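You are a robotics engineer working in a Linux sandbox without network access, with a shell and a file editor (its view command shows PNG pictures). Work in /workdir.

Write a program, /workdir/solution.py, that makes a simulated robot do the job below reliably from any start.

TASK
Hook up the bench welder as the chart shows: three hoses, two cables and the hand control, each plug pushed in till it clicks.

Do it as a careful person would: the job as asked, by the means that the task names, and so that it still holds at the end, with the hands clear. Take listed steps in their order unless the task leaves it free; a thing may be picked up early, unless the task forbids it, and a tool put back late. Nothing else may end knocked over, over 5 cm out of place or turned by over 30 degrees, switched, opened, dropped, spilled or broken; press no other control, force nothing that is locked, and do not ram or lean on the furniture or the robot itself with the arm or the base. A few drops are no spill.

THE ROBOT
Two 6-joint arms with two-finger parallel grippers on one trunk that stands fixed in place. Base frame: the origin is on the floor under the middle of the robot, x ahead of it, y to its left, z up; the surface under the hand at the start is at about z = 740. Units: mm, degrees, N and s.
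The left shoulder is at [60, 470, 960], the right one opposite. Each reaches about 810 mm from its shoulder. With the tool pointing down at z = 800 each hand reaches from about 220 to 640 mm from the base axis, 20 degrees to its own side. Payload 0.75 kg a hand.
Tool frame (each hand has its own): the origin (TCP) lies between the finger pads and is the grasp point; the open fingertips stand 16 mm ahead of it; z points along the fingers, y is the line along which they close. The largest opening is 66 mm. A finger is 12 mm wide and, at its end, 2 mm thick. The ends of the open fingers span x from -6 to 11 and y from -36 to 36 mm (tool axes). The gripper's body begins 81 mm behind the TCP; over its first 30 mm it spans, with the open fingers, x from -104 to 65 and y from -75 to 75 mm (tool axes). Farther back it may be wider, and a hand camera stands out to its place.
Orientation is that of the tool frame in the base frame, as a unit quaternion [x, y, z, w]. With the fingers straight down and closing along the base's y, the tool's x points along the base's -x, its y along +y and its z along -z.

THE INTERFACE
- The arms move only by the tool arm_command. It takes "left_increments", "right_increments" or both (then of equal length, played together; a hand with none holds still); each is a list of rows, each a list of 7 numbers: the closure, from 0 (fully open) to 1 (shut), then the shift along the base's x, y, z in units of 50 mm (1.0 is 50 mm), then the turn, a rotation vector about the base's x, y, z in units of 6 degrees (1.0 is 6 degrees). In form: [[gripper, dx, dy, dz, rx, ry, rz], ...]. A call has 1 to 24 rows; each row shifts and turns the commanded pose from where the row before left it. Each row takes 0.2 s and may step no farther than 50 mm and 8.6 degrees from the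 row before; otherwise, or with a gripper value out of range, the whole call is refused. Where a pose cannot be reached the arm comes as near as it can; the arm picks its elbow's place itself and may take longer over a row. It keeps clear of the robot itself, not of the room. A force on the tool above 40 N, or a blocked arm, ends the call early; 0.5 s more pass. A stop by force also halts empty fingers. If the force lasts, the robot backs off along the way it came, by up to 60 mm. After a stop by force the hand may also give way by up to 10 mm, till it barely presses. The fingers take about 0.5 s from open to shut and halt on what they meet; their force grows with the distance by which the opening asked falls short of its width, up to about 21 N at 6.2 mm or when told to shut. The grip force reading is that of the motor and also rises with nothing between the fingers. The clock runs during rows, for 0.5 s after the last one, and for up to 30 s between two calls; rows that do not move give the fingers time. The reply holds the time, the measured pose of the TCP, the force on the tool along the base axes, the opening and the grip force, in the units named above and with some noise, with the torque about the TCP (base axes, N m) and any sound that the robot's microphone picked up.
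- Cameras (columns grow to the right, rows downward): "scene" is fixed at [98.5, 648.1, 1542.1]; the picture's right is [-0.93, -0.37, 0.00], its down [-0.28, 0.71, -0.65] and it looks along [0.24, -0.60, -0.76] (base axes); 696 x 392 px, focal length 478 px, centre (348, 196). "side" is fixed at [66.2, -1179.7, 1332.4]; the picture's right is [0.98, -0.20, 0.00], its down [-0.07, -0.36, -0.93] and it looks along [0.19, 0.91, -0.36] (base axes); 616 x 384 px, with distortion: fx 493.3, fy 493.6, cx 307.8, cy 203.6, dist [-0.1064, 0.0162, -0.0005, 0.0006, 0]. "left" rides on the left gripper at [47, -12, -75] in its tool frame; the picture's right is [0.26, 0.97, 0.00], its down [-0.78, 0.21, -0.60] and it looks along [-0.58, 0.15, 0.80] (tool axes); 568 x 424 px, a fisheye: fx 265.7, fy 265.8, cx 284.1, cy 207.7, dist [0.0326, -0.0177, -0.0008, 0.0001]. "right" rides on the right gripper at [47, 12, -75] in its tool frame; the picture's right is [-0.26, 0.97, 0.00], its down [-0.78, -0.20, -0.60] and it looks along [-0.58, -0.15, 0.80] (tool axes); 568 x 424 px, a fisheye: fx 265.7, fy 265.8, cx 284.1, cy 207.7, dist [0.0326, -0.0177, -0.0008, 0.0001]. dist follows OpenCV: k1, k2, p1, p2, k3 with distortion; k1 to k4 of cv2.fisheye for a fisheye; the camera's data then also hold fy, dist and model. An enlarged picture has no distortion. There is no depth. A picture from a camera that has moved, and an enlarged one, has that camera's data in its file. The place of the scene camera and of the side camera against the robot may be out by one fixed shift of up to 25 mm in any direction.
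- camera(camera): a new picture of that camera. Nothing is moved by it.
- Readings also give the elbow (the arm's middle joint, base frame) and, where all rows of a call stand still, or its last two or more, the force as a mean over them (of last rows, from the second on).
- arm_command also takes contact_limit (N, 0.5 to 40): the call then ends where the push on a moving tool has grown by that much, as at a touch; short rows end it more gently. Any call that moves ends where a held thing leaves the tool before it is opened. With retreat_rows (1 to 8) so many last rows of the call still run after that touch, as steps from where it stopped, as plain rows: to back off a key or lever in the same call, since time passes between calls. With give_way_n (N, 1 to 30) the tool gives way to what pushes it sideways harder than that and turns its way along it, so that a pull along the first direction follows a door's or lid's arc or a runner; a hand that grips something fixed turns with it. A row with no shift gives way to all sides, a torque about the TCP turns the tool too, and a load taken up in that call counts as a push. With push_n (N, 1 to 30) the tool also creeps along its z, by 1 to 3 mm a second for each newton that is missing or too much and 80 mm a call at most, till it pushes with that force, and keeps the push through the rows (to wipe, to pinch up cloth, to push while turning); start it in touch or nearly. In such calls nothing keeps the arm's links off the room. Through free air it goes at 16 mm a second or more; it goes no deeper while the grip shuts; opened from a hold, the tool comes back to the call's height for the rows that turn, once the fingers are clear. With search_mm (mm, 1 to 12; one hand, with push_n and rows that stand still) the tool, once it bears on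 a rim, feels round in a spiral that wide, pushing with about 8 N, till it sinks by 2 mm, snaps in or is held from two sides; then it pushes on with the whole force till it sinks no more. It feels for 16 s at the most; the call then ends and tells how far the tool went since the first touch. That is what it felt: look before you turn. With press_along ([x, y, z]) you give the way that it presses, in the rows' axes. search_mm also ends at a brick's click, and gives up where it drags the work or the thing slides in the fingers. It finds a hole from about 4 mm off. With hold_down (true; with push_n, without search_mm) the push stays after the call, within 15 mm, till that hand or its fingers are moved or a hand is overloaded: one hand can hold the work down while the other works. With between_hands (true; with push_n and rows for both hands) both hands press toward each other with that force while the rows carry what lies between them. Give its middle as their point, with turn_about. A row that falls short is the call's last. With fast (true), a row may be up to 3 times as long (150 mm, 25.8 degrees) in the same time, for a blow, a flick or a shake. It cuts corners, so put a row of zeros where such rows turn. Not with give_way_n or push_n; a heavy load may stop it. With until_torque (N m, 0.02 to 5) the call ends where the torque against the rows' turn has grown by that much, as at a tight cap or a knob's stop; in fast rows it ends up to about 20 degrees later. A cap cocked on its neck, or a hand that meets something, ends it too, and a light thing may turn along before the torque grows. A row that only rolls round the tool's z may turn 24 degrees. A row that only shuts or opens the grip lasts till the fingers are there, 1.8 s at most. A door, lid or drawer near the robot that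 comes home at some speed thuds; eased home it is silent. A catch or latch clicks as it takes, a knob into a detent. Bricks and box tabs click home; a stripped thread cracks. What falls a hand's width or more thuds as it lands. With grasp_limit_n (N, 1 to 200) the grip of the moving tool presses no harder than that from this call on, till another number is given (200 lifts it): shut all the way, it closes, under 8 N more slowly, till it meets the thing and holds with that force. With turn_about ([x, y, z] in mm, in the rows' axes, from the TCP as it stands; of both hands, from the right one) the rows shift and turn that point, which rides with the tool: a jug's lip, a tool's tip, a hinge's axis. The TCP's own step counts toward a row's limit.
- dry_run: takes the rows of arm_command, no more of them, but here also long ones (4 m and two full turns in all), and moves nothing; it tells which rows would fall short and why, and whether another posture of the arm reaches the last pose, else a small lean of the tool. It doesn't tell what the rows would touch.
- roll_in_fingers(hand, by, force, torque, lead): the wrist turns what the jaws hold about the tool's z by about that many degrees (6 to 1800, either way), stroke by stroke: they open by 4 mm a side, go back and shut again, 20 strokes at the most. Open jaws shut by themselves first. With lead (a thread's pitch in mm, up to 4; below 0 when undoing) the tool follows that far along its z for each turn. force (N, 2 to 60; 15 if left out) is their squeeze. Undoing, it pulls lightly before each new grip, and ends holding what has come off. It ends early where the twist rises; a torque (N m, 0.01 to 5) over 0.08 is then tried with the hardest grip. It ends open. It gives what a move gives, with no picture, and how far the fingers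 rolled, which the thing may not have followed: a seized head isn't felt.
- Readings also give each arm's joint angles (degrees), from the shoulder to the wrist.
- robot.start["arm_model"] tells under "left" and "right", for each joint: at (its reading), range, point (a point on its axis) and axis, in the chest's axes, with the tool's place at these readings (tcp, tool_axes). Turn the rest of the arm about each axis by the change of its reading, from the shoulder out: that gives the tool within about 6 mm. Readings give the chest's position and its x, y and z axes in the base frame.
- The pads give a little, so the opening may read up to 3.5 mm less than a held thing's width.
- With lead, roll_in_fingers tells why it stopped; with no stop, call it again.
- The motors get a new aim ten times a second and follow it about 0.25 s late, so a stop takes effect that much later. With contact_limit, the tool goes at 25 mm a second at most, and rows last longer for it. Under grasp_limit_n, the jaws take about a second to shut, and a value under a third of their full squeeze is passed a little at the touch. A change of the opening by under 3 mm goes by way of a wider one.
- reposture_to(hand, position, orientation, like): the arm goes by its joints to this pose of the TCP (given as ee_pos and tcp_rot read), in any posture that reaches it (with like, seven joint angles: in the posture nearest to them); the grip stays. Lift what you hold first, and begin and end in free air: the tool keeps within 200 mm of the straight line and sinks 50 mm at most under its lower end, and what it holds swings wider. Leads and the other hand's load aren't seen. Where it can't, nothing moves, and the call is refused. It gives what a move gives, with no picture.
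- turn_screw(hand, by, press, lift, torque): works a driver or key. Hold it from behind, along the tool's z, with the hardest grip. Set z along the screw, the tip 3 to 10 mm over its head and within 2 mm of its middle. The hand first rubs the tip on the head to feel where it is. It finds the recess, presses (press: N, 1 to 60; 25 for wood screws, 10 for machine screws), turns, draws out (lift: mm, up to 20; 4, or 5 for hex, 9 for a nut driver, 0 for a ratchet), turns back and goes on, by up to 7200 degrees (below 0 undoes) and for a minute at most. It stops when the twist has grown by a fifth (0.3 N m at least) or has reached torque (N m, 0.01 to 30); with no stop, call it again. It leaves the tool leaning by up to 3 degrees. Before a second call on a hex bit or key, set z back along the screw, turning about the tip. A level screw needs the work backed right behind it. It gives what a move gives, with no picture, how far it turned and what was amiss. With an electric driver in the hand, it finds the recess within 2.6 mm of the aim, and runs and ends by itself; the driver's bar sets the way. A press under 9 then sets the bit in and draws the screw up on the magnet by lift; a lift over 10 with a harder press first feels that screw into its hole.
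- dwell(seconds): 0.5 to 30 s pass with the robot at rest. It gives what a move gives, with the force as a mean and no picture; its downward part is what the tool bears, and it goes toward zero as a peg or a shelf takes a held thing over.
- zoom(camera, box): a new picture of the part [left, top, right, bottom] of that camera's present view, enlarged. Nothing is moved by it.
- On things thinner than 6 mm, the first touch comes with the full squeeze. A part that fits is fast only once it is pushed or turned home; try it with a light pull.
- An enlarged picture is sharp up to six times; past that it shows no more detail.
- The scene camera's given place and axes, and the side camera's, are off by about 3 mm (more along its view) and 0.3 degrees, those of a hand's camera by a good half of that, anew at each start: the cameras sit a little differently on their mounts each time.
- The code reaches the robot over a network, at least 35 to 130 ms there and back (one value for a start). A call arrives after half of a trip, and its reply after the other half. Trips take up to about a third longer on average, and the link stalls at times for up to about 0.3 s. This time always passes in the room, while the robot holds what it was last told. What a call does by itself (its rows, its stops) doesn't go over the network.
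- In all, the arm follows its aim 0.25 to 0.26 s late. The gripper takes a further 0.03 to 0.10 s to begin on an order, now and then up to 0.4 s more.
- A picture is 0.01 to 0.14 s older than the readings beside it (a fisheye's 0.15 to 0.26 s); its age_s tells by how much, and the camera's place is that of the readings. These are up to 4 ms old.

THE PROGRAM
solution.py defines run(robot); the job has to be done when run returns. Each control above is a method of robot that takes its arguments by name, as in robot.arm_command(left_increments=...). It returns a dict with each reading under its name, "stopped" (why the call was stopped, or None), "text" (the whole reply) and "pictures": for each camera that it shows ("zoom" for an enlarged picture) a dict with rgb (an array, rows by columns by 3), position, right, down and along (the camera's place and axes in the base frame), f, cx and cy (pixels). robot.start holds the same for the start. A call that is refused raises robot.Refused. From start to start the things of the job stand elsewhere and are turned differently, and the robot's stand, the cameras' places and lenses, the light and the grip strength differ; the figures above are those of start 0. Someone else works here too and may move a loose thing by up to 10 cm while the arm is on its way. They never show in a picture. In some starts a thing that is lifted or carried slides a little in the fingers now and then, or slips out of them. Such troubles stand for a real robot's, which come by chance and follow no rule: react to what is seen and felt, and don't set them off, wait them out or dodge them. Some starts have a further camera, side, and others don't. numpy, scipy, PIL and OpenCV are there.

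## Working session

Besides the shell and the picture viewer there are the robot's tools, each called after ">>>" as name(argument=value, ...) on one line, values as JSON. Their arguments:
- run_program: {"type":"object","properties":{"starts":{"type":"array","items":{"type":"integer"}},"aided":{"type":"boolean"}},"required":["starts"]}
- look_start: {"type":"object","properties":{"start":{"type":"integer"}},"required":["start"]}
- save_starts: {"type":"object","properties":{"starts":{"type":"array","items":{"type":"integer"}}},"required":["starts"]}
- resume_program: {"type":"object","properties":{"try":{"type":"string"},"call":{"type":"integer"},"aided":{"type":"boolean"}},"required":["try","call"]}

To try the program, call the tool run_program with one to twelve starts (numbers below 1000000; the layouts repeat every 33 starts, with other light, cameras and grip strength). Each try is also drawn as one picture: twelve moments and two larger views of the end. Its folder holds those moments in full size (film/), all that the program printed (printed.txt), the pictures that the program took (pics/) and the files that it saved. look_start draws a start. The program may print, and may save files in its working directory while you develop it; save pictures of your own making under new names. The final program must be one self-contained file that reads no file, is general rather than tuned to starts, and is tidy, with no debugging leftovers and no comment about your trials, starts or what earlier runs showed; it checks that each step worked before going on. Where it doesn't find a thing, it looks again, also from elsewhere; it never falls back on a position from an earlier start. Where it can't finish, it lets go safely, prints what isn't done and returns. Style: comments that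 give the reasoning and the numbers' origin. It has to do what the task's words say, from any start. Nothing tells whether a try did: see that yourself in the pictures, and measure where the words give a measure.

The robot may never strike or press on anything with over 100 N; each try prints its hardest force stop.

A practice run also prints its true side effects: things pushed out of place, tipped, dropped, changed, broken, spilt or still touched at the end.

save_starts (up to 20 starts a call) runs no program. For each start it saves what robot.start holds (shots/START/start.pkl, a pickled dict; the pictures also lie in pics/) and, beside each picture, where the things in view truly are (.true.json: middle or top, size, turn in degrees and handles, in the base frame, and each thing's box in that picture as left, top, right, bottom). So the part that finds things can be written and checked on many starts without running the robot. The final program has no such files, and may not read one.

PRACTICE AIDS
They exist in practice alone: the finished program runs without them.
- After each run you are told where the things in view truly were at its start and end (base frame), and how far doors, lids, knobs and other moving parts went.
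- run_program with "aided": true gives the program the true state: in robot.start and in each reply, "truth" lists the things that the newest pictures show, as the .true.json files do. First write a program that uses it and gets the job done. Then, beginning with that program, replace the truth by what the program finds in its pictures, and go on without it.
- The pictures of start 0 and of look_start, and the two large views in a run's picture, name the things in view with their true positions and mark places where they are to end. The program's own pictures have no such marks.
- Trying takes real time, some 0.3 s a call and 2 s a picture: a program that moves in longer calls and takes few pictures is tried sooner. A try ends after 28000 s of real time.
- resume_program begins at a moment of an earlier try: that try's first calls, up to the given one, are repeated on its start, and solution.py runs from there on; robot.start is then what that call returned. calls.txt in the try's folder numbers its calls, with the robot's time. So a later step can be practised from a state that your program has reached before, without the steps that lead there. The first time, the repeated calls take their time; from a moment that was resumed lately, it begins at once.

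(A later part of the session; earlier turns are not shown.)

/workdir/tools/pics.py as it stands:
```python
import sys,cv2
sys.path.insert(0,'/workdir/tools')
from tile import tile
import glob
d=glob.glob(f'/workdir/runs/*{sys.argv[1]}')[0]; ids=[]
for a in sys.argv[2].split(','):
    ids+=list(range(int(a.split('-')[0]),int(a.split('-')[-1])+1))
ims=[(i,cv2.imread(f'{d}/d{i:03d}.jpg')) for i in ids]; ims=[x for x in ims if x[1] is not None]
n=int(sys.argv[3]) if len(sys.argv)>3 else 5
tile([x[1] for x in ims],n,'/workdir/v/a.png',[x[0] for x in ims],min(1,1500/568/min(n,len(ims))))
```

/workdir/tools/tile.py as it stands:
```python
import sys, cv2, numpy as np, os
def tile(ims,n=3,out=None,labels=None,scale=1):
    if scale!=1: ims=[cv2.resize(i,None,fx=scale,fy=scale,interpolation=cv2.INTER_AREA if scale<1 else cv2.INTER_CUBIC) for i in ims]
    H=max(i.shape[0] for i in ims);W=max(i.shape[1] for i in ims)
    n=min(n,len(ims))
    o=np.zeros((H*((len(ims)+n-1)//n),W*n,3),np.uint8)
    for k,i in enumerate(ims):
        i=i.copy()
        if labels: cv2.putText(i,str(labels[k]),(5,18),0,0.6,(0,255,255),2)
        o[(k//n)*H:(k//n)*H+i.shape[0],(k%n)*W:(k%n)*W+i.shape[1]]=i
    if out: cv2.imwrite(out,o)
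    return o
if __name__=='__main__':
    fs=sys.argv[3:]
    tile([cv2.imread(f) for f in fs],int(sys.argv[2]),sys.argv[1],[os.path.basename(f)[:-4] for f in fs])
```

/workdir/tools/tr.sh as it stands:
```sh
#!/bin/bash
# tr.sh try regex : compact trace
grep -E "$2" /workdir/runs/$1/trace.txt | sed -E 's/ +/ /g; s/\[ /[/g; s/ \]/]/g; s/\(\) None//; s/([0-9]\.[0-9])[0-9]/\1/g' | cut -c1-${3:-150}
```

```bash
cd /workdir; for s in 476 509 575 608 641 674; do echo "#### $s"; tools/tr.sh 045_start$s '=====|SETBACK|SIDESTEP|OVER|close |lay down|neighbour|EVENT.*(pop|thud|stopped|force)' 150 | sed -n '1,60p' | awk '/green/{f=1} f' | head -48; done
```

```text
#### 476
c152 p33 ===== green GAS try 0 [513.0 -19.2 795.]
c158 p35 neighbour [469.4 31.6 747.4] on top False covered True shadow False
c158 p35 neighbour [447.4 -203.3 747.5] on top False covered False shadow False
c161 p36 close green [380.5 -15.3 745.4] -18.4 -5.3 support 0.8
c184 p39 ===== green GAS try 0 [511.7 -131.8 795.]
c186 p40 neighbour [458.9 -213.1 749.5] on top False covered False shadow False
c189 p41 close green [331.3 -142.4 746.0] -70.7 -4.9 support 0.6
c189 p41 SIDESTEP [0.9 0.3 0.]
c214 p44 ===== black POWER try 0 [513.5 40.7 795.]
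c223 p47 close black [497.5 62.0 747.6] 46.6 -0.9 support 0.6
c225 p47 SETBACK the hand came down on something
c228 p47 ===== black MINUS try 0 [511.3 -189.8 795.]
c238 p50 close black [493.5 -235.6 748.1] 8.0 -0.6 support 0.6
c262 p53 ===== black POWER try 1 [513.5 40.7 795.]
c271 p56 close black [499.8 71.5 748.1] 61.1 -0.8 support 0.6
c272 p56 SETBACK the hand came down on something
c275 p56 ===== black POWER try 2 [513.5 40.7 795.]
c284 p59 close black [499.7 72. 748.0] 61.1 -0.8 support 0.7
c285 p59 SETBACK the hand came down on something
c288 p59 ===== black POWER try 3 [513.5 40.7 795.]
c298 p62 close black [499.6 73.3 748.0] 61.0 -1.0 support 0.7
c299 p62 SETBACK the hand came down on something
c302 p62 ===== yellow PLUS try 0 [510.3 -305.8 795.]
c305 p63 neighbour [443.3 -258.3 747.2] on top False covered False shadow False
c308 p64 close yellow [447.2 -333.4 748.6] -22.7 -0.8 support 0.8
c333 p67 ===== yellow WORK try 0 [507.9 -443.4 795.]
c338 p69 close yellow [410.3 -482.8 748.9] -39.9 -0.1 support 0.7
c362 p72 ===== grey REMOTE try 0 [510.8 -247.8 795.]
c367 p74 close grey [443.5 -258. 747.4] -5.5 0.2 support 0.7
c414 p88 ===== black POWER try 4 [513.5 40.7 795.]
c422 p91 close black [499.7 76.2 748.6] 62.5 0.3 support 0.6
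c424 p91 SETBACK the hand came down on something
c427 p91 ===== black POWER try 5 [513.5 40.7 795.]
c436 p94 close black [499.9 77.2 747.7] 60.6 -0.4 support 0.6
c437 p94 SETBACK the hand came down on something
c440 p94 ===== black POWER try 6 [513.5 40.7 795.]
c450 p97 close black [499.8 77.0 748.1] 60.3 -0.7 support 0.6
c451 p97 SETBACK the hand came down on something
c478 p108 ===== black POWER try 7 [513.5 40.7 795.]
c486 p111 close black [500.0 77.3 748.0] 60.2 -0.3 support 0.6
c488 p111 SETBACK the hand came down on something
c491 p111 ===== black POWER try 8 [513.5 40.7 795.]
c499 p114 close black [500.7 83.7 747.3] 61.6 -0.7 support 0.6
c500 p114 SETBACK the hand came down on something
c503 p114 ===== black POWER try 9 [513.5 40.7 795.]
c513 p117 close black [500.4 83.5 747.7] 61.5 -0.7 support 0.6
c514 p117 SETBACK the hand came down on something
#### 509
c150 p33 ===== green GAS try 0 [514.0 -21.4 795.]
c156 p35 neighbour [470.3 29.9 748.1] on top False covered True shadow False
c156 p35 neighbour [448.2 -205.2 746.8] on top False covered False shadow False
c159 p36 close green [381.2 -15.9 745.3] -17.8 -5.7 support 0.7
c183 p39 ===== green GAS try 0 [512.5 -134.1 795.]
c189 p42 neighbour [457.6 -215.3 749.8] on top False covered False shadow False
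c189 p42 neighbour [465.9 -216.0 747.0] on top False covered False shadow False
c189 p42 neighbour [462.7 -217.2 747.1] on top False covered False shadow False
c192 p43 close green [336.0 -145.3 746.7] -69.6 -4.1 support 0.6
c192 p43 SIDESTEP [0.9 0.3 0.]
c201 p44 SETBACK the plug lies badly in the fingers
c203 p44 lay down [336.0 -145.3 746.7] [426.9 -66.3 747.3] [297.5 298.0 298.9]
c208 p44 ===== green GAS try 1 [512.5 -134.1 795.]
c213 p46 neighbour [485.5 -235.8 753.4] on top False covered False shadow False
c216 p47 close green [361.7 -159.7 746.9] -66.6 -0.1 support 0.8
c216 p47 SIDESTEP [0.9 0.4 0.]
c240 p50 ===== black POWER try 0 [514.7 38.5 795.]
c253 p55 SETBACK the plug was not found
c253 p55 ===== black MINUS try 0 [511.9 -192.1 795.]
c263 p58 close black [492.8 -237.8 749.1] 8.5 -0.0 support 0.7
c287 p61 ===== black POWER try 1 [514.7 38.5 795.]
c296 p64 close black [501.4 54.7 747.5] 61.0 -0.5 support 0.6
c297 p64 SETBACK the hand came down on something
c300 p64 ===== black POWER try 2 [514.7 38.5 795.]
c309 p67 close black [501.0 54.2 747.7] 59.7 -0.5 support 0.6
c310 p67 SETBACK the hand came down on something
c313 p67 ===== black POWER try 3 [514.7 38.5 795.]
c323 p70 close black [501.8 57.3 748.0] 58.8 -0.3 support 0.7
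c325 p70 SETBACK the hand came down on something
c328 p70 ===== yellow PLUS try 0 [510.5 -308.0 795.]
c331 p71 neighbour [441.2 -265.7 748.8] on top False covered False shadow False
c334 p72 close yellow [446.7 -334.4 749.7] -22.9 -0.1 support 0.7
c358 p75 ===== yellow WORK try 0 [507.3 -445.8 795.]
c363 p77 close yellow [405.8 -482.2 749.5] -40.0 -0.0 support 0.7
c388 p80 ===== grey REMOTE try 0 [511.2 -250.0 795.]
c393 p82 close grey [442.6 -265.6 747.8] -7.8 0.0 support 0.7
c439 p96 ===== black POWER try 4 [514.7 38.5 795.]
c447 p99 close black [501.5 60.1 747.5] 61.2 -0.6 support 0.6
c448 p99 SETBACK the hand came down on something
c451 p99 ===== black POWER try 5 [514.7 38.5 795.]
c460 p102 close black [501.2 60.1 747.9] 59.7 -0.5 support 0.6
c461 p102 SETBACK the hand came down on something
c464 p102 ===== black POWER try 6 [514.7 38.5 795.]
c474 p105 close black [501.7 63.4 747.9] 61.9 -0.4 support 0.6
c475 p105 SETBACK the hand came down on something
c502 p116 ===== black POWER try 7 [514.7 38.5 795.]
c509 p119 close black [504.0 78.4 748.3] 59.3 0.0 support 0.6
c514 p119 SETBACK the fingers do not hold the plug
#### 575
c151 p33 ===== green GAS try 0 [512.3 -17.7 795.]
c157 p35 neighbour [466.9 33.3 747.1] on top False covered True shadow False
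c157 p35 neighbour [447.2 -201.9 746.7] on top False covered False shadow False
c160 p36 close green [379.3 -14.4 745.1] -18.2 -5.6 support 0.8
c184 p39 ===== green GAS try 0 [511.7 -130.4 795.]
c208 p50 neighbour [463.7 -213.8 747.0] on top False covered False shadow False
c208 p50 neighbour [462.5 -212.8 747.4] on top False covered False shadow False
c208 p50 neighbour [462.0 -213.1 747.4] on top False covered False shadow False
c208 p50 neighbour [452.8 40.1 752.9] on top False covered False shadow False
c208 p50 neighbour [496.2 38.2 747.6] on top False covered False shadow False
c208 p50 neighbour [462.5 -214.7 747.2] on top False covered False shadow False
c208 p50 neighbour [463.5 -211.3 746.7] on top False covered False shadow False
c208 p50 neighbour [462.7 -211.4 746.4] on top False covered False shadow False
c208 p50 neighbour [495.4 38.8 749.5] on top False covered False shadow False
c211 p51 close green [332.5 -145.7 746.6] -69.7 -6.1 support 0.6
c211 p51 SIDESTEP [0.9 0.3 0.]
c220 p52 SETBACK the plug lies badly in the fingers
c222 p52 lay down [332.5 -145.7 746.6] [407.8 -76.0 747.3] [454.0 462.1 466.2]
c227 p52 ===== green GAS try 1 [511.7 -130.4 795.]
c232 p54 neighbour [494.4 -231.9 747.3] on top False covered False shadow False
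c235 p55 close green [369.3 -150.8 746.0] -59.0 -0.1 support 0.7
c258 p58 ===== black POWER try 0 [512.6 42.2 795.]
c267 p61 close black [496.1 56.4 748.2] 50.3 -0.8 support 0.6
c269 p61 SETBACK the hand came down on something
c272 p61 ===== black MINUS try 0 [511.5 -188.4 795.]
c282 p64 close black [494.4 -227.8 747.4] 10.1 0.8 support 0.6
c306 p67 ===== black POWER try 1 [512.6 42.2 795.]
c315 p70 close black [498.1 62.7 748.4] 62.4 -0.3 support 0.6
c315 p70 SIDESTEP [-0.6 0.7 0.]
c316 p70 SETBACK the hand came down on something
c319 p70 ===== black POWER try 2 [512.6 42.2 795.]
c328 p73 close black [498.7 63.7 747.8] 62.4 -0.3 support 0.6
c329 p73 SETBACK the hand came down on something
c332 p73 ===== black POWER try 3 [512.6 42.2 795.]
c342 p76 close black [498.6 69.3 748.2] 62.4 -0.5 support 0.6
c343 p76 SETBACK the hand came down on something
c346 p76 ===== yellow PLUS try 0 [511.1 -304.4 795.]
c349 p77 neighbour [442.9 -254.2 746.8] on top False covered False shadow False
c352 p78 close yellow [447.3 -332.5 748.6] -22.3 -0.4 support 0.7
c376 p81 ===== yellow WORK try 0 [508.1 -442.1 795.]
c381 p83 close yellow [407.5 -480.8 748.7] -39.4 -0.6 support 0.7
c405 p86 ===== grey REMOTE try 0 [511.3 -246.4 795.]
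c410 p88 close grey [443.0 -254.7 747.3] -3.7 0.0 support 0.6
c457 p102 ===== black POWER try 4 [512.6 42.2 795.]
c465 p105 close black [498.0 75.7 748.7] 61.9 -0.4 support 0.6
c466 p105 SETBACK the hand came down on something
c469 p105 ===== black POWER try 5 [512.6 42.2 795.]
c478 p108 close black [497.8 76.1 748.6] 62.4 -0.6 support 0.6
#### 608
c152 p33 ===== green GAS try 0 [512.8 -21.1 795.]
c158 p35 neighbour [469.0 30.6 747.3] on top False covered True shadow False
c158 p35 neighbour [448.1 -205.0 747.3] on top False covered False shadow False
c161 p36 close green [378.4 -15.2 746.6] -18.6 -6.3 support 0.7
c186 p39 ===== green GAS try 0 [511.3 -133.7 795.]
c191 p41 close green [340.6 -147.6 747.6] -69.0 -2.4 support 0.6
c191 p41 SIDESTEP [0.9 0.3 0.]
c215 p44 ===== black POWER try 0 [513.3 38.8 795.]
c225 p47 close black [499.9 79.6 748.5] 46.3 0.0 support 0.7
c249 p50 ===== black MINUS try 0 [510.7 -191.7 795.]
c255 p52 close black [491.2 -240.6 749.2] 6.9 -0.2 support 0.7
c262 p52 EVENT None stopped in row 1 (right hand): the held thing left the tool; the commanded pose is now the measured one
c262 p52 SETBACK the arm was stopped
c265 p52 ===== black MINUS try 1 [510.7 -191.7 795.]
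c273 p55 close black [491.6 -250.4 749.1] 0.9 -0.2 support 0.7
c298 p58 ===== yellow PLUS try 0 [509.5 -307.7 795.]
c300 p59 neighbour [442.4 -265.2 747.9] on top False covered False shadow False
c303 p60 close yellow [445.3 -334.2 749.5] -22.9 -0.2 support 0.7
c327 p63 ===== yellow WORK try 0 [506.7 -445.4 795.]
c332 p65 close yellow [405.3 -482.9 749.3] -41.4 -0.3 support 0.7
c356 p68 ===== grey REMOTE try 0 [510.1 -249.7 795.]
c361 p70 close grey [441.7 -265.3 747.7] -8.3 0.1 support 0.7
#### 641
c173 p37 ===== green GAS try 0 [514.9 -21.6 795.]
c179 p39 neighbour [472.2 29.1 746.4] on top False covered True shadow False
c179 p39 neighbour [449.1 -205.1 747.1] on top False covered False shadow False
c182 p40 close green [382.2 -16.1 745.8] -18.2 -6.0 support 0.7
c205 p43 ===== green GAS try 0 [513.2 -134.3 795.]
c207 p44 neighbour [462.9 -216.7 747.9] on top False covered False shadow False
c210 p45 close green [333.8 -142.3 746.2] -69.3 -3.3 support 0.6
c210 p45 SIDESTEP [0.9 0.3 0.]
c235 p48 ===== black POWER try 0 [515.7 38.3 795.]
c244 p51 close black [499.6 65.6 749.9] 44.3 -0.1 support 0.6
c268 p54 ===== black MINUS try 0 [512.4 -192.3 795.]
c273 p56 close black [493.0 -235.5 749.5] 17.1 -0.3 support 0.6
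c297 p59 ===== yellow PLUS try 0 [510.9 -308.3 795.]
c299 p60 neighbour [445.2 -271.6 747.6] on top False covered False shadow False
c302 p61 close yellow [447.1 -334.8 749.7] -23.0 -0.2 support 0.7
c325 p64 ===== yellow WORK try 0 [507.8 -445.8 795.]
c330 p66 close yellow [407.2 -483.7 749.3] -40.2 -0.4 support 0.7
c355 p69 ===== grey REMOTE try 0 [511.7 -250.3 795.]
c360 p71 close grey [445.0 -271.9 747.3] -9.7 0.0 support 0.6
c367 p71 EVENT None stopped in row 8 (right hand): the held thing left the tool; the commanded pose is now the measured one
c367 p71 SETBACK the arm was stopped
c370 p71 ===== grey REMOTE try 1 [511.7 -250.3 795.]
c378 p74 close grey [442.1 -256.2 747.8] -4.9 0.1 support 0.6
#### 674
c151 p33 ===== green GAS try 0 [514.6 -21.9 795.]
c157 p35 neighbour [470.3 30.5 746.7] on top False covered True shadow False
c157 p35 neighbour [449.4 -206.1 746.8] on top False covered False shadow False
c157 p35 neighbour [512.0 -360.7 762.1] on top False covered False shadow False
c160 p36 close green [382.6 -17.1 745.4] -18.3 -5.1 support 0.7
c174 p38 EVENT None stopped in row 5 (right hand): the held thing left the tool; the commanded pose is now the measured one
c174 p38 SETBACK the arm was stopped
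c177 p38 ===== green GAS try 0 [513.0 -134.6 795.]
c180 p39 neighbour [459.2 -217.8 750.5] on top False covered False shadow False
c183 p40 close green [334.4 -135.5 747.1] -60.5 -0.0 support 0.7
c183 p40 SIDESTEP [0.8 0.4 0.]
c207 p43 ===== green GAS try 1 [514.6 -21.9 795.]
c235 p55 neighbour [496.6 -221.2 747.9] on top False covered False shadow False
c235 p55 neighbour [499.5 33.8 744.8] on top True covered False shadow False
c235 p55 neighbour [499.4 33.4 748.6] on top False covered False shadow False
c235 p55 neighbour [494.6 -218.7 748.0] on top False covered False shadow False
c238 p56 close green [457.4 -8.7 745.8] 11.1 -11.8 support 0.7
c238 p56 SIDESTEP [0.1 -0.9 -0.]
c262 p59 ===== black POWER try 0 [515.4 38.0 795.]
c275 p64 SETBACK the plug was not found
c275 p64 ===== black MINUS try 0 [512.3 -192.6 795.]
c291 p70 close black [494.5 -218.7 749.3] 19.0 0.0 support 0.6
c315 p73 ===== black POWER try 1 [515.4 38.0 795.]
c347 p86 close black [478.7 -79.1 742.2] -60.1 -17.0 support 0.1
c347 p86 SETBACK the plug is no longer where it lay
c350 p86 ===== black POWER try 2 [515.4 38.0 795.]
c363 p91 close black [484.2 -81.1 747.7] -39.2 -21.2 support 0.6
c368 p91 SETBACK the fingers do not hold the plug
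c371 p91 ===== black POWER try 3 [515.4 38.0 795.]
c405 p104 close black [483.8 -78.4 746.5] -35.8 -23.7 support 0.6
c411 p104 SETBACK the fingers came down on something
c413 p104 lay down [483.8 -78.4 746.5] [455.1 21.9 750.8] [112.4 117.0 117.6]
c418 p104 ===== yellow PLUS try 0 [511.0 -308.6 795.]
c421 p105 neighbour [443.1 -258.9 748.0] on top False covered False shadow False
c424 p106 close yellow [446.6 -335.4 749.0] -23.0 -0.2 support 0.7
c447 p109 ===== yellow WORK try 0 [507.7 -446.1 795.]
c452 p111 close yellow [403.7 -482.4 749.4] -40.5 -0.3 support 0.7
c475 p114 ===== grey REMOTE try 0 [511.6 -250.6 795.]
c480 p116 close grey [443.8 -258.6 747.5] -4.2 0.0 support 0.6
c527 p130 ===== black POWER try 4 [515.4 38.0 795.]
c534 p133 close black [466.5 20.4 747.7] -2.2 -0.2 support 0.7
```

View /workdir/runs/045_start476/film.png

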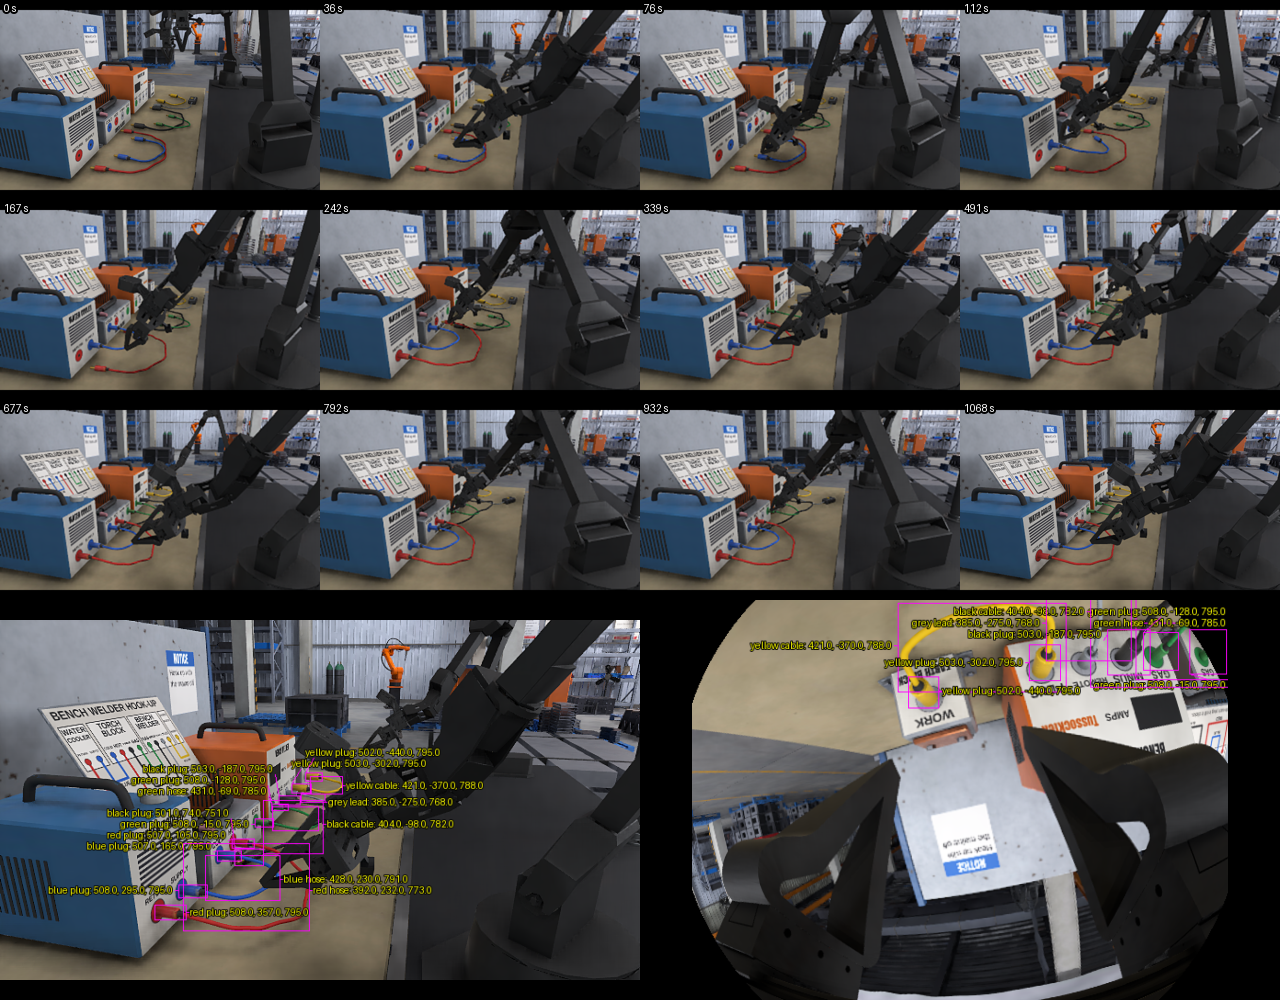

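```bash
cd /workdir; python3 tools/pics.py 045_start476 34-49,54-56 4; tools/tr.sh 045_start476 '.' 170 | awk '/===== black POWER try 0/{f=1} f' | head -70
```

```text
c214 p44 ===== black POWER try 0 [513.5 40.7 795.]
c217 p45 plug black 0 [503.2 63.9 748.3] 46.8 1.0 score 1.2 support 0.5 merit 0.1 lead aslant
c217 p45 plug black 13 [501.2 62.9 749.3] 44.8 -0.8 score 1.1 support 0.4 merit -0.0 lead aslant
c217 p45 plug black 26 [508.6 68.3 758.2] 14.6 -26.0 score 1.1 support 0.4 merit -0.0 lead 
c220 p46 plug black 0 [494.1 -236.1 747.5] 8.3 -0.2 score 1.3 support 0.6 merit 0.2 lead aslant
c220 p46 plug black 13 [403.5 -250.3 751.7] -164.8 -6.8 score 0.7 support 0.2 merit -0.6 lead aslant
c220 p46 plug black 13 [490.3 -74.0 753.8] -153.4 -21.3 score 0.6 support 0.2 merit -0.7 aslant
c220 p46 plug black 26 [519.8 -386.7 749.4] -41.3 -25.5 score 0.9 support 0.3 merit -0.3 lead 
c220 p46 plug black 26 [522.1 -72.2 752.2] 21.8 -28.6 score 0.8 support 0.5 merit -0.2 lead 
c220 p46 plan 74.4 right -8 0
c223 p47 close black [497.5 62.0 747.6] 46.6 -0.9 support 0.6
c224 p47 down 18 [2.3 0.7 22.9]
c225 p47 down 7.5 [2.9 5.4 21.0]
c225 p47 SETBACK the hand came down on something
c228 p47 ===== black MINUS try 0 [511.3 -189.8 795.]
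c231 p48 plug black 0 [494.8 -235.8 746.4] 8.6 -0.0 score 1.4 support 0.6 merit 0.2 lead aslant
c231 p48 plug black 26 [537.2 -364.0 750.9] -1.7 -19.1 score 0.8 support 0.3 merit -0.4 lead aslant
c231 p48 plug black 26 [429.0 -246.8 757.6] -147.6 -27.4 score 0.6 support 0.2 merit -0.7 aslant
c234 p49 plug black 0 [502.5 65.0 748.0] 49.2 1.2 score 1.2 support 0.6 merit 0.2 lead aslant
c234 p49 plan 5.0 right 0 0
c238 p50 close black [493.5 -235.6 748.1] 8.0 -0.6 support 0.6
c239 p50 down 18 [-2.4 -0.6 15.8]
c240 p50 down 7.5 [-2.5 1.7 6.0]
c241 p50 down -1.5 [-1.5 2.0 -0.7]
c241 p50 touch [-1.5 2.0 -0.7] [-12.3 -6.2 15.5]
c243 p50 shut [-1.7 3.8 -0.2] [2.1 1.3 -0.4] 20.4 [25.7 -0. -9.1]
c246 p51 fits [25.0 1. -8.4] [57.2 1.2 0.2] 0.7 [25.0 0.8 -8.4] [57.2 1.0 0.1] 0.6
c246 p51 ring [-0.8 -1.0 -1.8] 0.7 tip [-21.9 10.1 -13.7]
c249 p52 fits [25.1 0.9 -8.4] [57.2 1.1 0.2] 0.7 [25.1 0.8 -8.5] [57.2 1.1 0.2] 0.7
c249 p52 ring [-1.0 -0.9 -1.7] 0.3 tip [-9.7 -0.0 0.7]
c252 p52 enter 0 0 [-3.1 0.7 0.4] [5.7 -0.7 -0.4] [-7.5 -5.1 2.5]
c253 p52 push 4 [0. 0.] [-9.1 -0.8 -0.4] [-11.0 -7. 3.0]
c254 p52 push 9 [0.1 0.] [-5.0 -0.9 -0.4] [-11.6 -5.8 0.6]
c255 p52 push 14 [0.5 0.] [-0.2 -1.5 -0.4] [-17.5 -5.8 1.3]
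c256 p52 EVENT snap None
c256 p52 push 18 [2.8 0.] [1.7 -1.3 0.5] [-18.9 -4.7 -3.9]
c262 p53 inspect black MINUS [1.2 -0.2 -0.7] 0.7 hole [-0.6 -0.9 -1.0] empty False DONE
c262 p53 ===== black POWER try 1 [513.5 40.7 795.]
c264 p54 inspect black POWER [-10.3 0.4 -1.9] 0.1 hole [-1.7 -0.7 -1.4] empty True OPEN
c267 p55 plug black 0 [505.0 75.2 748.3] 61.9 1.1 score 1.2 support 0.6 merit 0.2 lead aslant
c267 p55 plan inf left -32 3
c267 p55 plan 76.9 right -24 39.0
c271 p56 close black [499.8 71.5 748.1] 61.1 -0.8 support 0.6
c272 p56 down 18 [3.5 6.9 33.2]
c272 p56 SETBACK the hand came down on something
c275 p56 ===== black POWER try 2 [513.5 40.7 795.]
c278 p57 inspect black POWER [-10.8 -0.3 -2.2] 0.1 hole [-1.5 -0.7 -1.3] empty True OPEN
c281 p58 plug black 0 [504.4 74.2 747.8] 61.7 0.4 score 1.1 support 0.4 merit 0.0 lead aslant
c281 p58 plug black 13 [493.8 70.9 750.6] 35.5 -24.3 score 1.2 support 0.3 merit -0.1 lead aslant
c281 p58 plug black 26 [491.1 70.3 752.9] 29.9 -27.2 score 1.0 support 0.3 merit -0.2 lead aslant
c281 p58 plan inf left -32 0
c281 p58 plan 76.0 right -24 39.0
c284 p59 close black [499.7 72. 748.0] 61.1 -0.8 support 0.7
c285 p59 down 18 [-7.1 13.5 30.1]
c285 p59 SETBACK the hand came down on something
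c288 p59 ===== black POWER try 3 [513.5 40.7 795.]
c291 p60 inspect black POWER [-10. 0.8 -2.3] 0.1 hole [-1.5 -0.8 -1.5] empty True OPEN
c294 p61 plug black 0 [505.6 76.2 747.3] 61.3 0.7 score 1.1 support 0.5 merit 0.1 lead aslant
c294 p61 plan inf left -32 6
c294 p61 plan 75.9 right -24 39.0
c298 p62 close black [499.6 73.3 748.0] 61.0 -1.0 support 0.7
c299 p62 down 18 [1.5 9.3 32.0]
c299 p62 SETBACK the hand came down on something
c302 p62 ===== yellow PLUS try 0 [510.3 -305.8 795.]
c305 p63 plug yellow 0 [446.9 -333.1 748.7] -22.9 -0.2 score 1.5 support 0.7 merit 0.3 lead aslant
c305 p63 plug yellow 0 [393.8 -461.9 748.3] -22.7 0.0 score 1.5 support 0.7 merit 0.3 aslant
c305 p63 plug grey 0 [443.3 -258.3 747.2] -5.6 0.2 score 1.2 support 0.6 merit 0.2 lead aslant
c305 p63 neighbour [443.3 -258.3 747.2] on top False covered False shadow False
c305 p63 plan 0.0 right 0 0
c308 p64 close yellow [447.2 -333.4 748.6] -22.7 -0.8 support 0.8
```

View /workdir/v/a.png

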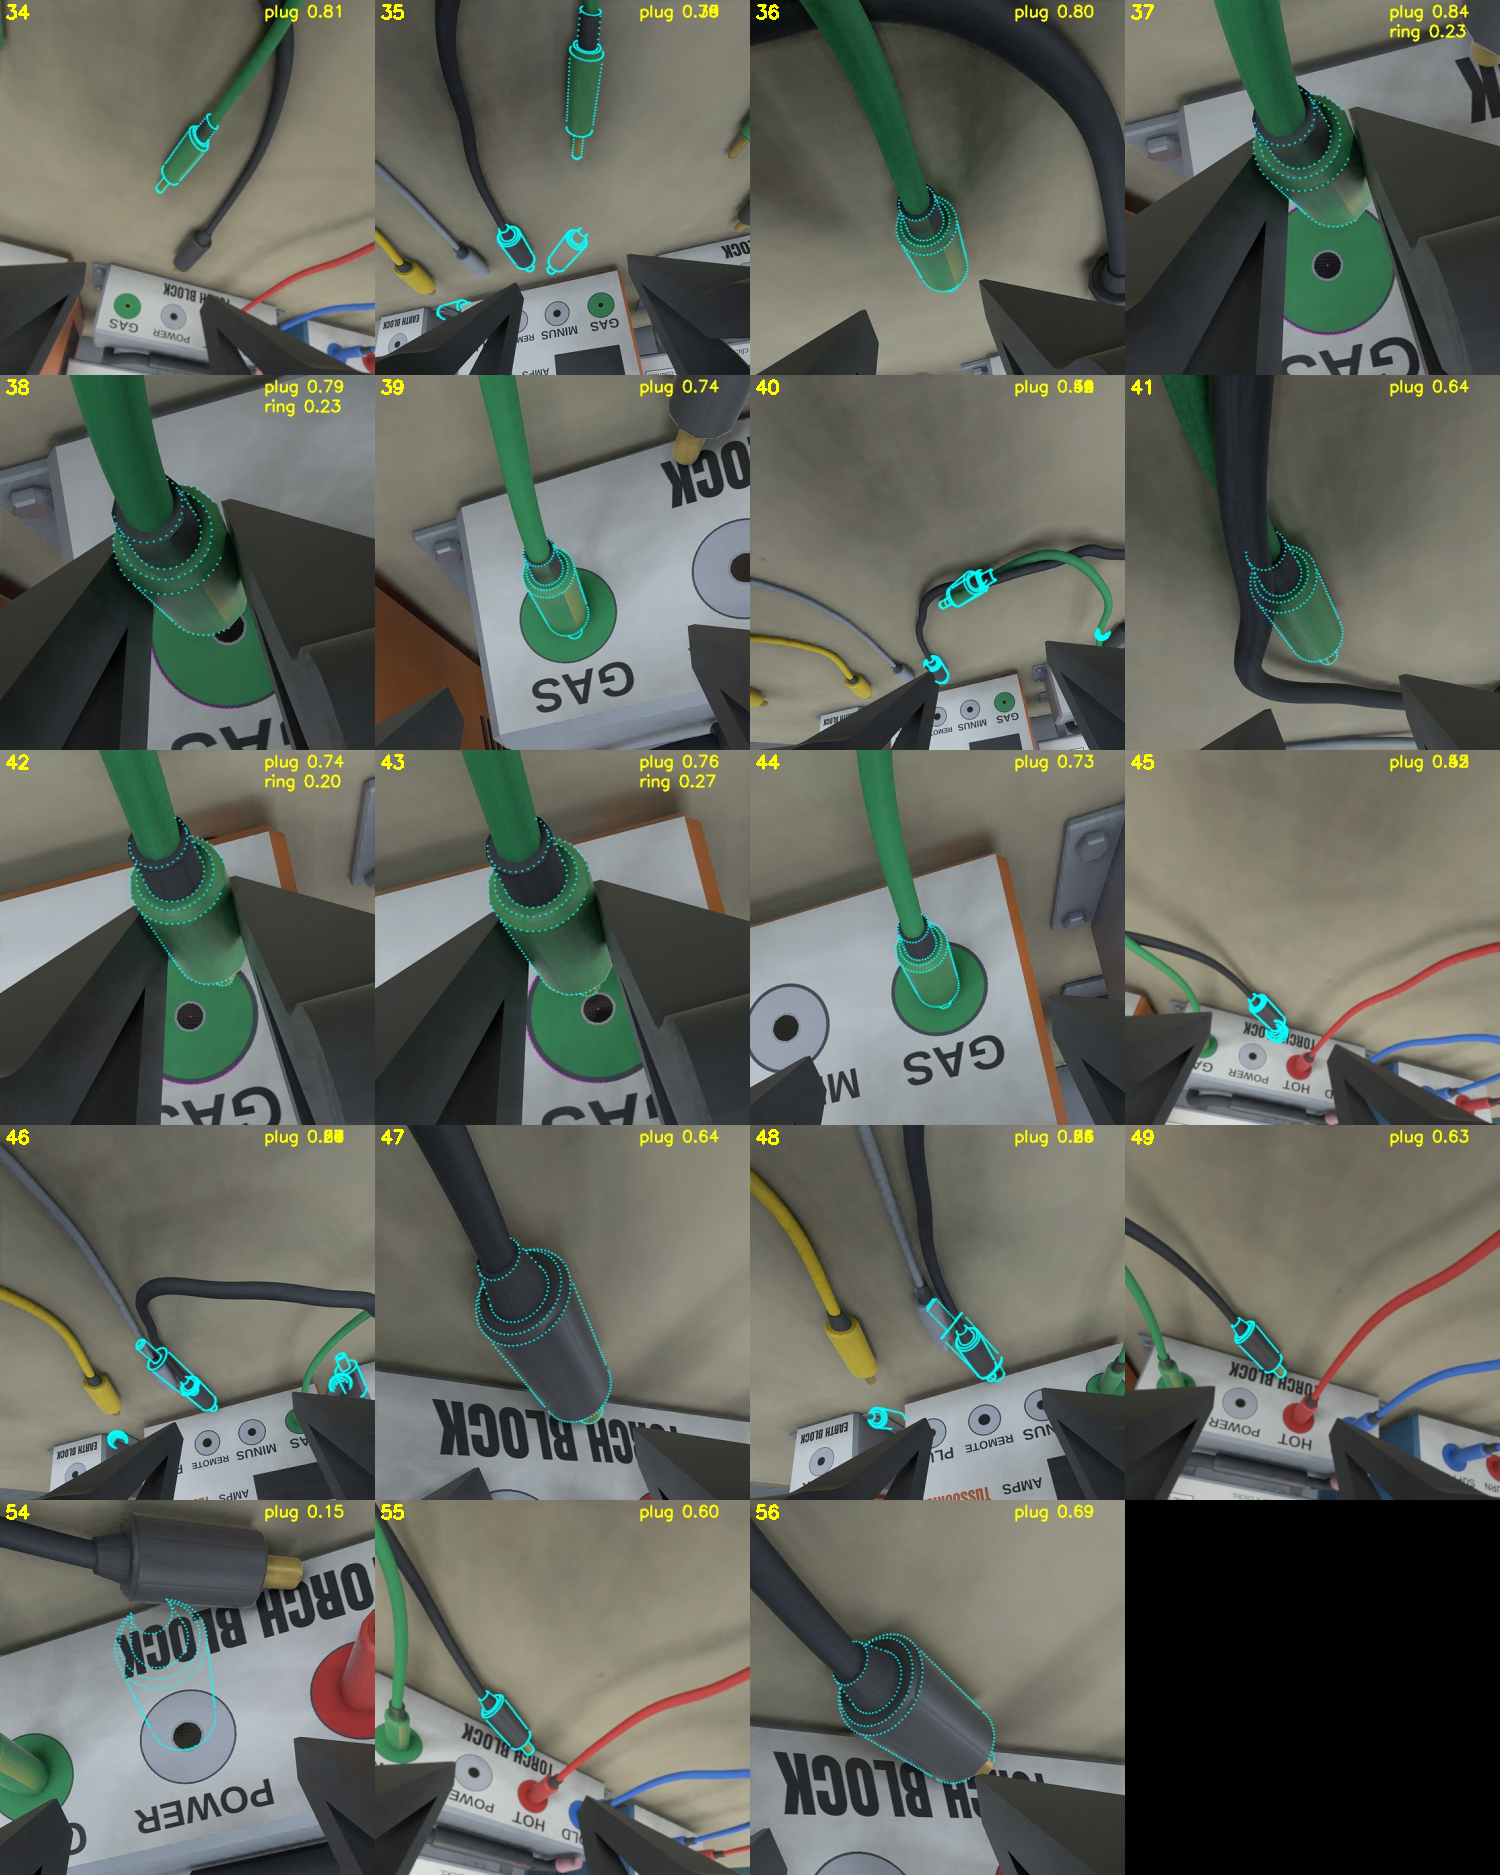

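```bash
cd /workdir; cat src/e_bench.py src/h_hold.py
```

```text
# ---------------------------------------------------------------------------
# The bench: where the four units stand.  The rings also serve to calibrate the
# arms, so the units' poses, the joints' offsets and the cameras' mounts are
# fitted together to all the rings seen so far.
# ---------------------------------------------------------------------------
# Each unit's width with its feet, the spacing of its sockets, and those from left to right as its panel names them.
UNITS = {
    'water cooler': (156.0, 62.0, [('RETURN', 'red'), ('SUPPLY', 'blue')]),
    'torch block': (290.0, 60.0, [('COLD', 'blue'), ('HOT', 'red'), ('POWER', 'grey'), ('GAS', 'green')]),
    'welder': (236.0, 58.0, [('GAS', 'green'), ('MINUS', 'grey'), ('REMOTE', 'wide'), ('PLUS', 'grey')]),
    'earth block': (130.0, 0.0, [('WORK', 'grey')]),
}
OFFSET_SD = np.array([1.5, 1.5, 1.5, 2.0, 2.0, 4.0])       # the readings are out by 2 to 6 degrees in all
MOUNT_SD = np.array([1.7, 1.7, 1.7, 0.2, 0.2, 0.2])        # a good half of 3 mm and 0.3 degrees
SLACK_SD = np.full(6, 0.15)                                # the part of the offsets that changes with the posture


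class Unit:
    def __init__(self, name, width, spacing, sockets):
        self.name, self.width, self.spacing = name, width, spacing
        self.pose = None                                   # x, y of the middle of its sockets, and yaw
        self.sockets = [Socket(self, label, kind, ((len(sockets) - 1) / 2 - k) * spacing)
                        for k, (label, kind) in enumerate(sockets)]


class Socket:
    def __init__(self, owner, label, kind, shift):
        self.unit, self.label, self.kind, self.shift = owner, label, kind, shift

    def __str__(self):
        return f"the {self.unit.name}'s {self.label} socket"

    @property
    def inward(self):
        return heading(self.unit.pose[2])

    @property
    def place(self):
        x, y, yaw = self.unit.pose
        return np.array([x, y, SOCKET_HEIGHT]) + self.shift * heading(yaw + 90)


class Sighting:
    """The rings of one picture."""

    def __init__(self, arm, rings):
        self.arm, self.q, self.rings = arm, arm.q.copy(), rings
        self.slack = np.zeros(6)

    def place_of(self, ring):
        place, axes = self.arm.camera(self.q + self.slack)
        return place + axes @ ring.middle

    def misfit(self):
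        """The rims' errors in units of their scatter."""
        place, axes = self.arm.camera(self.q + self.slack)
        errors = []
        for ring in self.rings:
            if ring.socket:
                gaps = plane_gaps(ring.planes, (ring.socket.place - place) @ axes, ring.socket.inward @ axes)
                # Blur widens or narrows a whole rim alike, so its mean gap counts for little.
                errors.append((gaps - 0.9 * gaps.mean()) * ring.pixels_per_mm / 0.3)
        return np.concatenate(errors)


class Bench:
    def __init__(self, arms):
        self.arms = arms
        self.units = {name: Unit(name, *row) for name, row in UNITS.items()}
        self.sightings = []

    def socket(self, name, label):
        return next(socket for socket in self.units[name].sockets if socket.label == label)

    def sockets(self):
        """The sockets whose places are known."""
        return [socket for u in self.units.values() if u.pose is not None for socket in u.sockets]

    def clearance(self, points):
        """How far each point lies in front of the units or beside them, seen from above."""
        gaps = [np.maximum(-c[:, 0], np.abs(c[:, 1]) - u.width / 2) for u in self.units.values() if u.pose is not None
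                for c in [(points - u.pose * [1, 1, 0]) @ rot_z(u.pose[2])]]
        return np.min(gaps, 0) if gaps else np.full(len(points), np.inf)

    def note(self, arm, view):
        """Adds the rings that a picture shows."""
        sighting = Sighting(arm, find_rings(view))
        sighting.rings = [r for r in sighting.rings if abs(sighting.place_of(r)[2] - SOCKET_HEIGHT) < 45]
        self.sightings.append(sighting)
        self.name_pairs(sighting)
        self.adjust()
        if self.name_singles():
            self.adjust()

    def name_pairs(self, sighting):
        """Two rings side by side tell which they are: no pair of kinds occurs twice."""
        rings = sorted(sighting.rings, key=lambda ring: -sighting.place_of(ring)[1])
        for left, right in zip(rings, rings[1:]):
            gap = np.linalg.norm(sighting.place_of(left) - sighting.place_of(right))
            for u in self.units.values():
                for a, b in zip(u.sockets, u.sockets[1:]):
                    # With a hidden ring between them they would be two spacings apart.
                    if (a.kind, b.kind) == (left.kind, right.kind) and 0.5 < gap / u.spacing < 1.5:
                        left.socket, right.socket = a, b
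                        if u.pose is None:
                            u.pose = sighting.place_of(left) * [1, 1, 0] - [0, a.shift, 0]

    def name_singles(self):
        """Names lone rings by the units already placed; the lone grey one right of the welder is WORK."""
        welder, earth = self.units['welder'], self.units['earth block']
        named = False
        for sighting in self.sightings:
            for ring in (r for r in sighting.rings if not r.socket):
                place = sighting.place_of(ring)
                if earth.pose is None and welder.pose is not None and ring.kind == 'grey':
                    if place[1] < welder.sockets[-1].place[1] - 50:
                        earth.pose = place * [1, 1, 0]
                for socket in self.sockets():
                    if socket.kind == ring.kind and np.linalg.norm((socket.place - place) * [0.5, 1, 0.5]) < 20:
                        ring.socket, named = socket, True
        return named

    def adjust(self):
        """Gauss-Newton steps on all the unknowns, which are changed in place."""
        sightings = [s for s in self.sightings if any(ring.socket for ring in s.rings)]
        blocks = [(a.offset, OFFSET_SD) for a in self.arms] + [(a.mount_error, MOUNT_SD) for a in self.arms]
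        blocks += [(u.pose, np.array([1e4, 1e4, 15.0])) for u in self.units.values() if u.pose is not None]
        blocks += [(s.slack, SLACK_SD) for s in sightings]
        ends = np.cumsum([len(values) for values, _ in blocks])
        index = {id(values): np.arange(end - len(values), end) for (values, _), end in zip(blocks, ends)}
        prior = np.concatenate([sd ** -2.0 for _, sd in blocks])
        for _ in range(8):
            normal, pull = np.diag(prior), -prior * np.concatenate([values for values, _ in blocks])
            for s in sightings:
                used = [s.arm.offset, s.arm.mount_error, s.slack]
                used += [u.pose for u in {ring.socket.unit for ring in s.rings if ring.socket}]
                misfit, rows = s.misfit(), []
                for values in used:
                    for k in range(len(values)):
                        values[k] += 1e-3
                        rows.append((s.misfit() - misfit) / 1e-3)
                        values[k] -= 1e-3
                rows, at = np.array(rows), np.concatenate([index[id(values)] for values in used])
                normal[np.ix_(at, at)] += rows @ rows.T
                pull[at] -= rows @ misfit
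            step = np.linalg.solve(normal, pull)
            for values, _ in blocks:
                values += step[index[id(values)]]
            if np.abs(step).max() < 0.3:
                break


# ---------------------------------------------------------------------------
# A plug in the hand, and bringing it home.
# ---------------------------------------------------------------------------
# The fingers lean 42 degrees: with less the gripper's body meets a tall panel, with more the camera meets the table.
PITCH = 42.0
LEVEL = tool_axes(0, PITCH)
FINGER_DROP = 20.0        # the fingertips' lowest corner under the TCP at that lean
FINGER_REACH = 15.5       # and their foremost corner ahead of it
ENTERED = 4.3             # a pin that is caught on the hole's edge reads up to 3.3 mm deep


def box_round(middle, half):
    """Points round a box, for a picture to take in."""
    return middle + np.array([(i, j, k) for i in (-1, 0, 1) for j in (-1, 0, 1) for k in (-1, 1)]) * half


class Hold:
    """A plug in the fingers.  Its pose is counted in the hand's level frame: the TCP, with the axes
    that are the base's when the tool has the axes LEVEL."""

    def __init__(self, arm, shape, front, axis):
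        self.arm, self.shape = arm, shape
        origin, axes = self.frame()
        # Shutting the fingers centres the plug between them and lines it up with them.
        self.front, self.axis = (front - origin) @ axes * [1, 0, 1], unit(axis @ axes * [1, 0, 1])

    def frame(self):
        p, r = self.arm.pose()
        return p, r @ LEVEL.T

    @property
    def tip(self):
        """The pin's tip in the tool's axes."""
        return (self.front + self.shape.pin * self.axis) @ LEVEL

    def feel(self, by_lead=False):
        """Checks by the opening that the plug's body, or else its lead or sleeve, is between the fingers."""
        width = 2 * self.shape.radius - 1.0       # the pads give by about 1 mm
        if not (1.5 if by_lead else width - 2) < self.arm.opening < width + 2:
            raise Setback('the fingers do not hold the plug')

    def axes_for(self, socket, roll):
        """The tool's axes that point the plug into a socket."""
        return plug_axes(socket.inward) @ rot_x(roll) @ plug_axes(self.axis).T @ LEVEL

    def measure(self, ring, spread):
        """Fits the plug's pose to a new picture, which is returned with the plug and the fingers masked."""
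        self.feel()
        origin, axes = self.frame()
        body = origin + axes @ (self.front - 0.7 * self.shape.body * self.axis)
        view = self.arm.picture(np.vstack([box_round(body, [4, 19, 19]), box_round(ring, [1, 20, 22])]), masked=1)
        # The second, wider search is for a plug that has slid or tipped in the fingers.
        near, far = (fit_plug(view.within(origin, axes), self.shape, self.front, self.axis, doubt)
                     for doubt in (spread, [6, 1, 4, 1, 10]))
        trace('   fits', near[0], near[1] * 57.3, near[2], far[0], far[1] * 57.3, far[2])  #DEV
        self.front, self.axis, support = far if far[2] > near[2] + 0.06 else near
        dev_plug(view.within(origin, axes), self.shape, self.front, self.axis, support)  #DEV
        # Tipped up by over 9 degrees, or held too near its front, it would bring the hand against the panel.
        # Tipped down by over 22, it would bring the camera level with its lead.
        if support < 0.42 or not -0.38 < self.axis[2] < 0.16 or self.front[0] < FINGER_REACH + 1:
            raise Setback('the plug lies badly in the fingers')
        rims = [(s, *(r * c)) for s, r in self.shape.profile[:6] for c in circle(16)]
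        view.cover(origin + (self.front + rims @ plug_axes(self.axis).T) @ axes.T)
        view.cover(self.arm.fingers()[1])
        return view


class Entry:
    """The way of a held plug into its socket.  Places are those of the pin's tip, counted from the
    middle of the hole: inward, sideways and up."""

    def __init__(self, hold, socket, roll):
        self.hold, self.arm, self.socket, self.roll = hold, hold.arm, socket, roll
        self.hole, self.axes = socket.place, plug_axes(socket.inward)
        self.snaps = self.arm.heard('snap')

    def clicked(self):
        return self.arm.heard('snap') > self.snaps

    def joints(self, *place):
        axes = self.hold.axes_for(self.socket, self.roll)
        return self.arm.joints_for(self.hole + self.axes @ place, axes, self.hold.tip)

    def tip(self):
        return (self.arm.where(self.hold.tip) - self.hole) @ self.axes

    def press(self, place, force, wiggle=0.0):
        """Pushes with a force; a wiggle of so many N goes once round it to free a pin that has caught."""
        round_it = [force + wiggle * np.r_[0, c] for c in circle(12)] if wiggle else []
        self.arm.press(self.joints(*place), self.hold.tip, [self.axes @ f for f in [force, *round_it, force]])
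        self.hold.feel()

    def sight(self, plug_doubt, ring_doubt):
        """Measures the plug and the ring in one picture, so that the camera's own errors cancel."""
        view = self.hold.measure(self.hole, plug_doubt)
        hole, rim = fit_ring(view, self.hole, self.socket.inward, ring_doubt)
        dev_ring(view, hole, self.socket.inward, rim)  #DEV
        trace('   ring', (hole - self.socket.place) @ self.axes, rim, 'tip', self.tip())  #DEV
        if rim > 0.12:
            self.hole = hole
        return rim > 0.12

    def enter(self):
        """Sets the pin into the hole, which takes it from 1.5 mm off."""
        arm = self.arm
        for tried, off in enumerate([(0, 0), (0, 0), (0, 0.8), (0, -0.8), (0.8, 0), (-0.8, 0)]):
            # From 20 mm out all joints go on one way, which takes up their play and tells their lag.
            arm.follow([self.joints(-20, 0, 0)], free=not tried)
            arm.follow([self.joints(-11, 0, 0)], still=2)
            self.sight([0.7, 0.4, 0.7, 0.7, 1.5], [0.5, 1, 1])
            for depth in (-7, -3.5):
                arm.follow([self.joints(depth, *off)])
            near = self.tip()  #DEV
            for force, wiggle in ((4, 0), (5, 3)):
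                self.press((4, *off), np.array([force, 0, 0]), wiggle)
                trace('enter', tried, wiggle, near, self.tip(), arm.force @ self.axes)  #DEV
                if self.tip()[0] > ENTERED:
                    return
                if self.tip()[0] < 1.5:           # flat on the ring: more force would only tip the plug
                    break
        raise Setback('the pin does not find the hole')

    def push(self):
        """Pushes ever harder till the latch clicks.  It takes some 12 N; the fingers slide at about 25."""
        sideways = np.zeros(2)
        for force in (4, 9, 14, 18, 21, 24):
            depth, *off = self.tip()
            # 3 N against each mm that the hand strays beyond the pin's play.
            sideways -= 3.0 * (off - np.clip(off, -0.8, 0.8))
            try:
                self.press((min(depth + 3, self.hold.shape.pin), 0, 0), np.r_[force, sideways], 4.0 * (force > 20))
            except Setback:
                if not self.clicked():        # after the click, a stop only means that the plug is home
                    raise
            trace('push', force, sideways, self.tip() - [self.hold.shape.pin, 0, 0], self.arm.force @ self.axes)  #DEV
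            if self.clicked():
                return
        raise Setback('the plug did not click')
```

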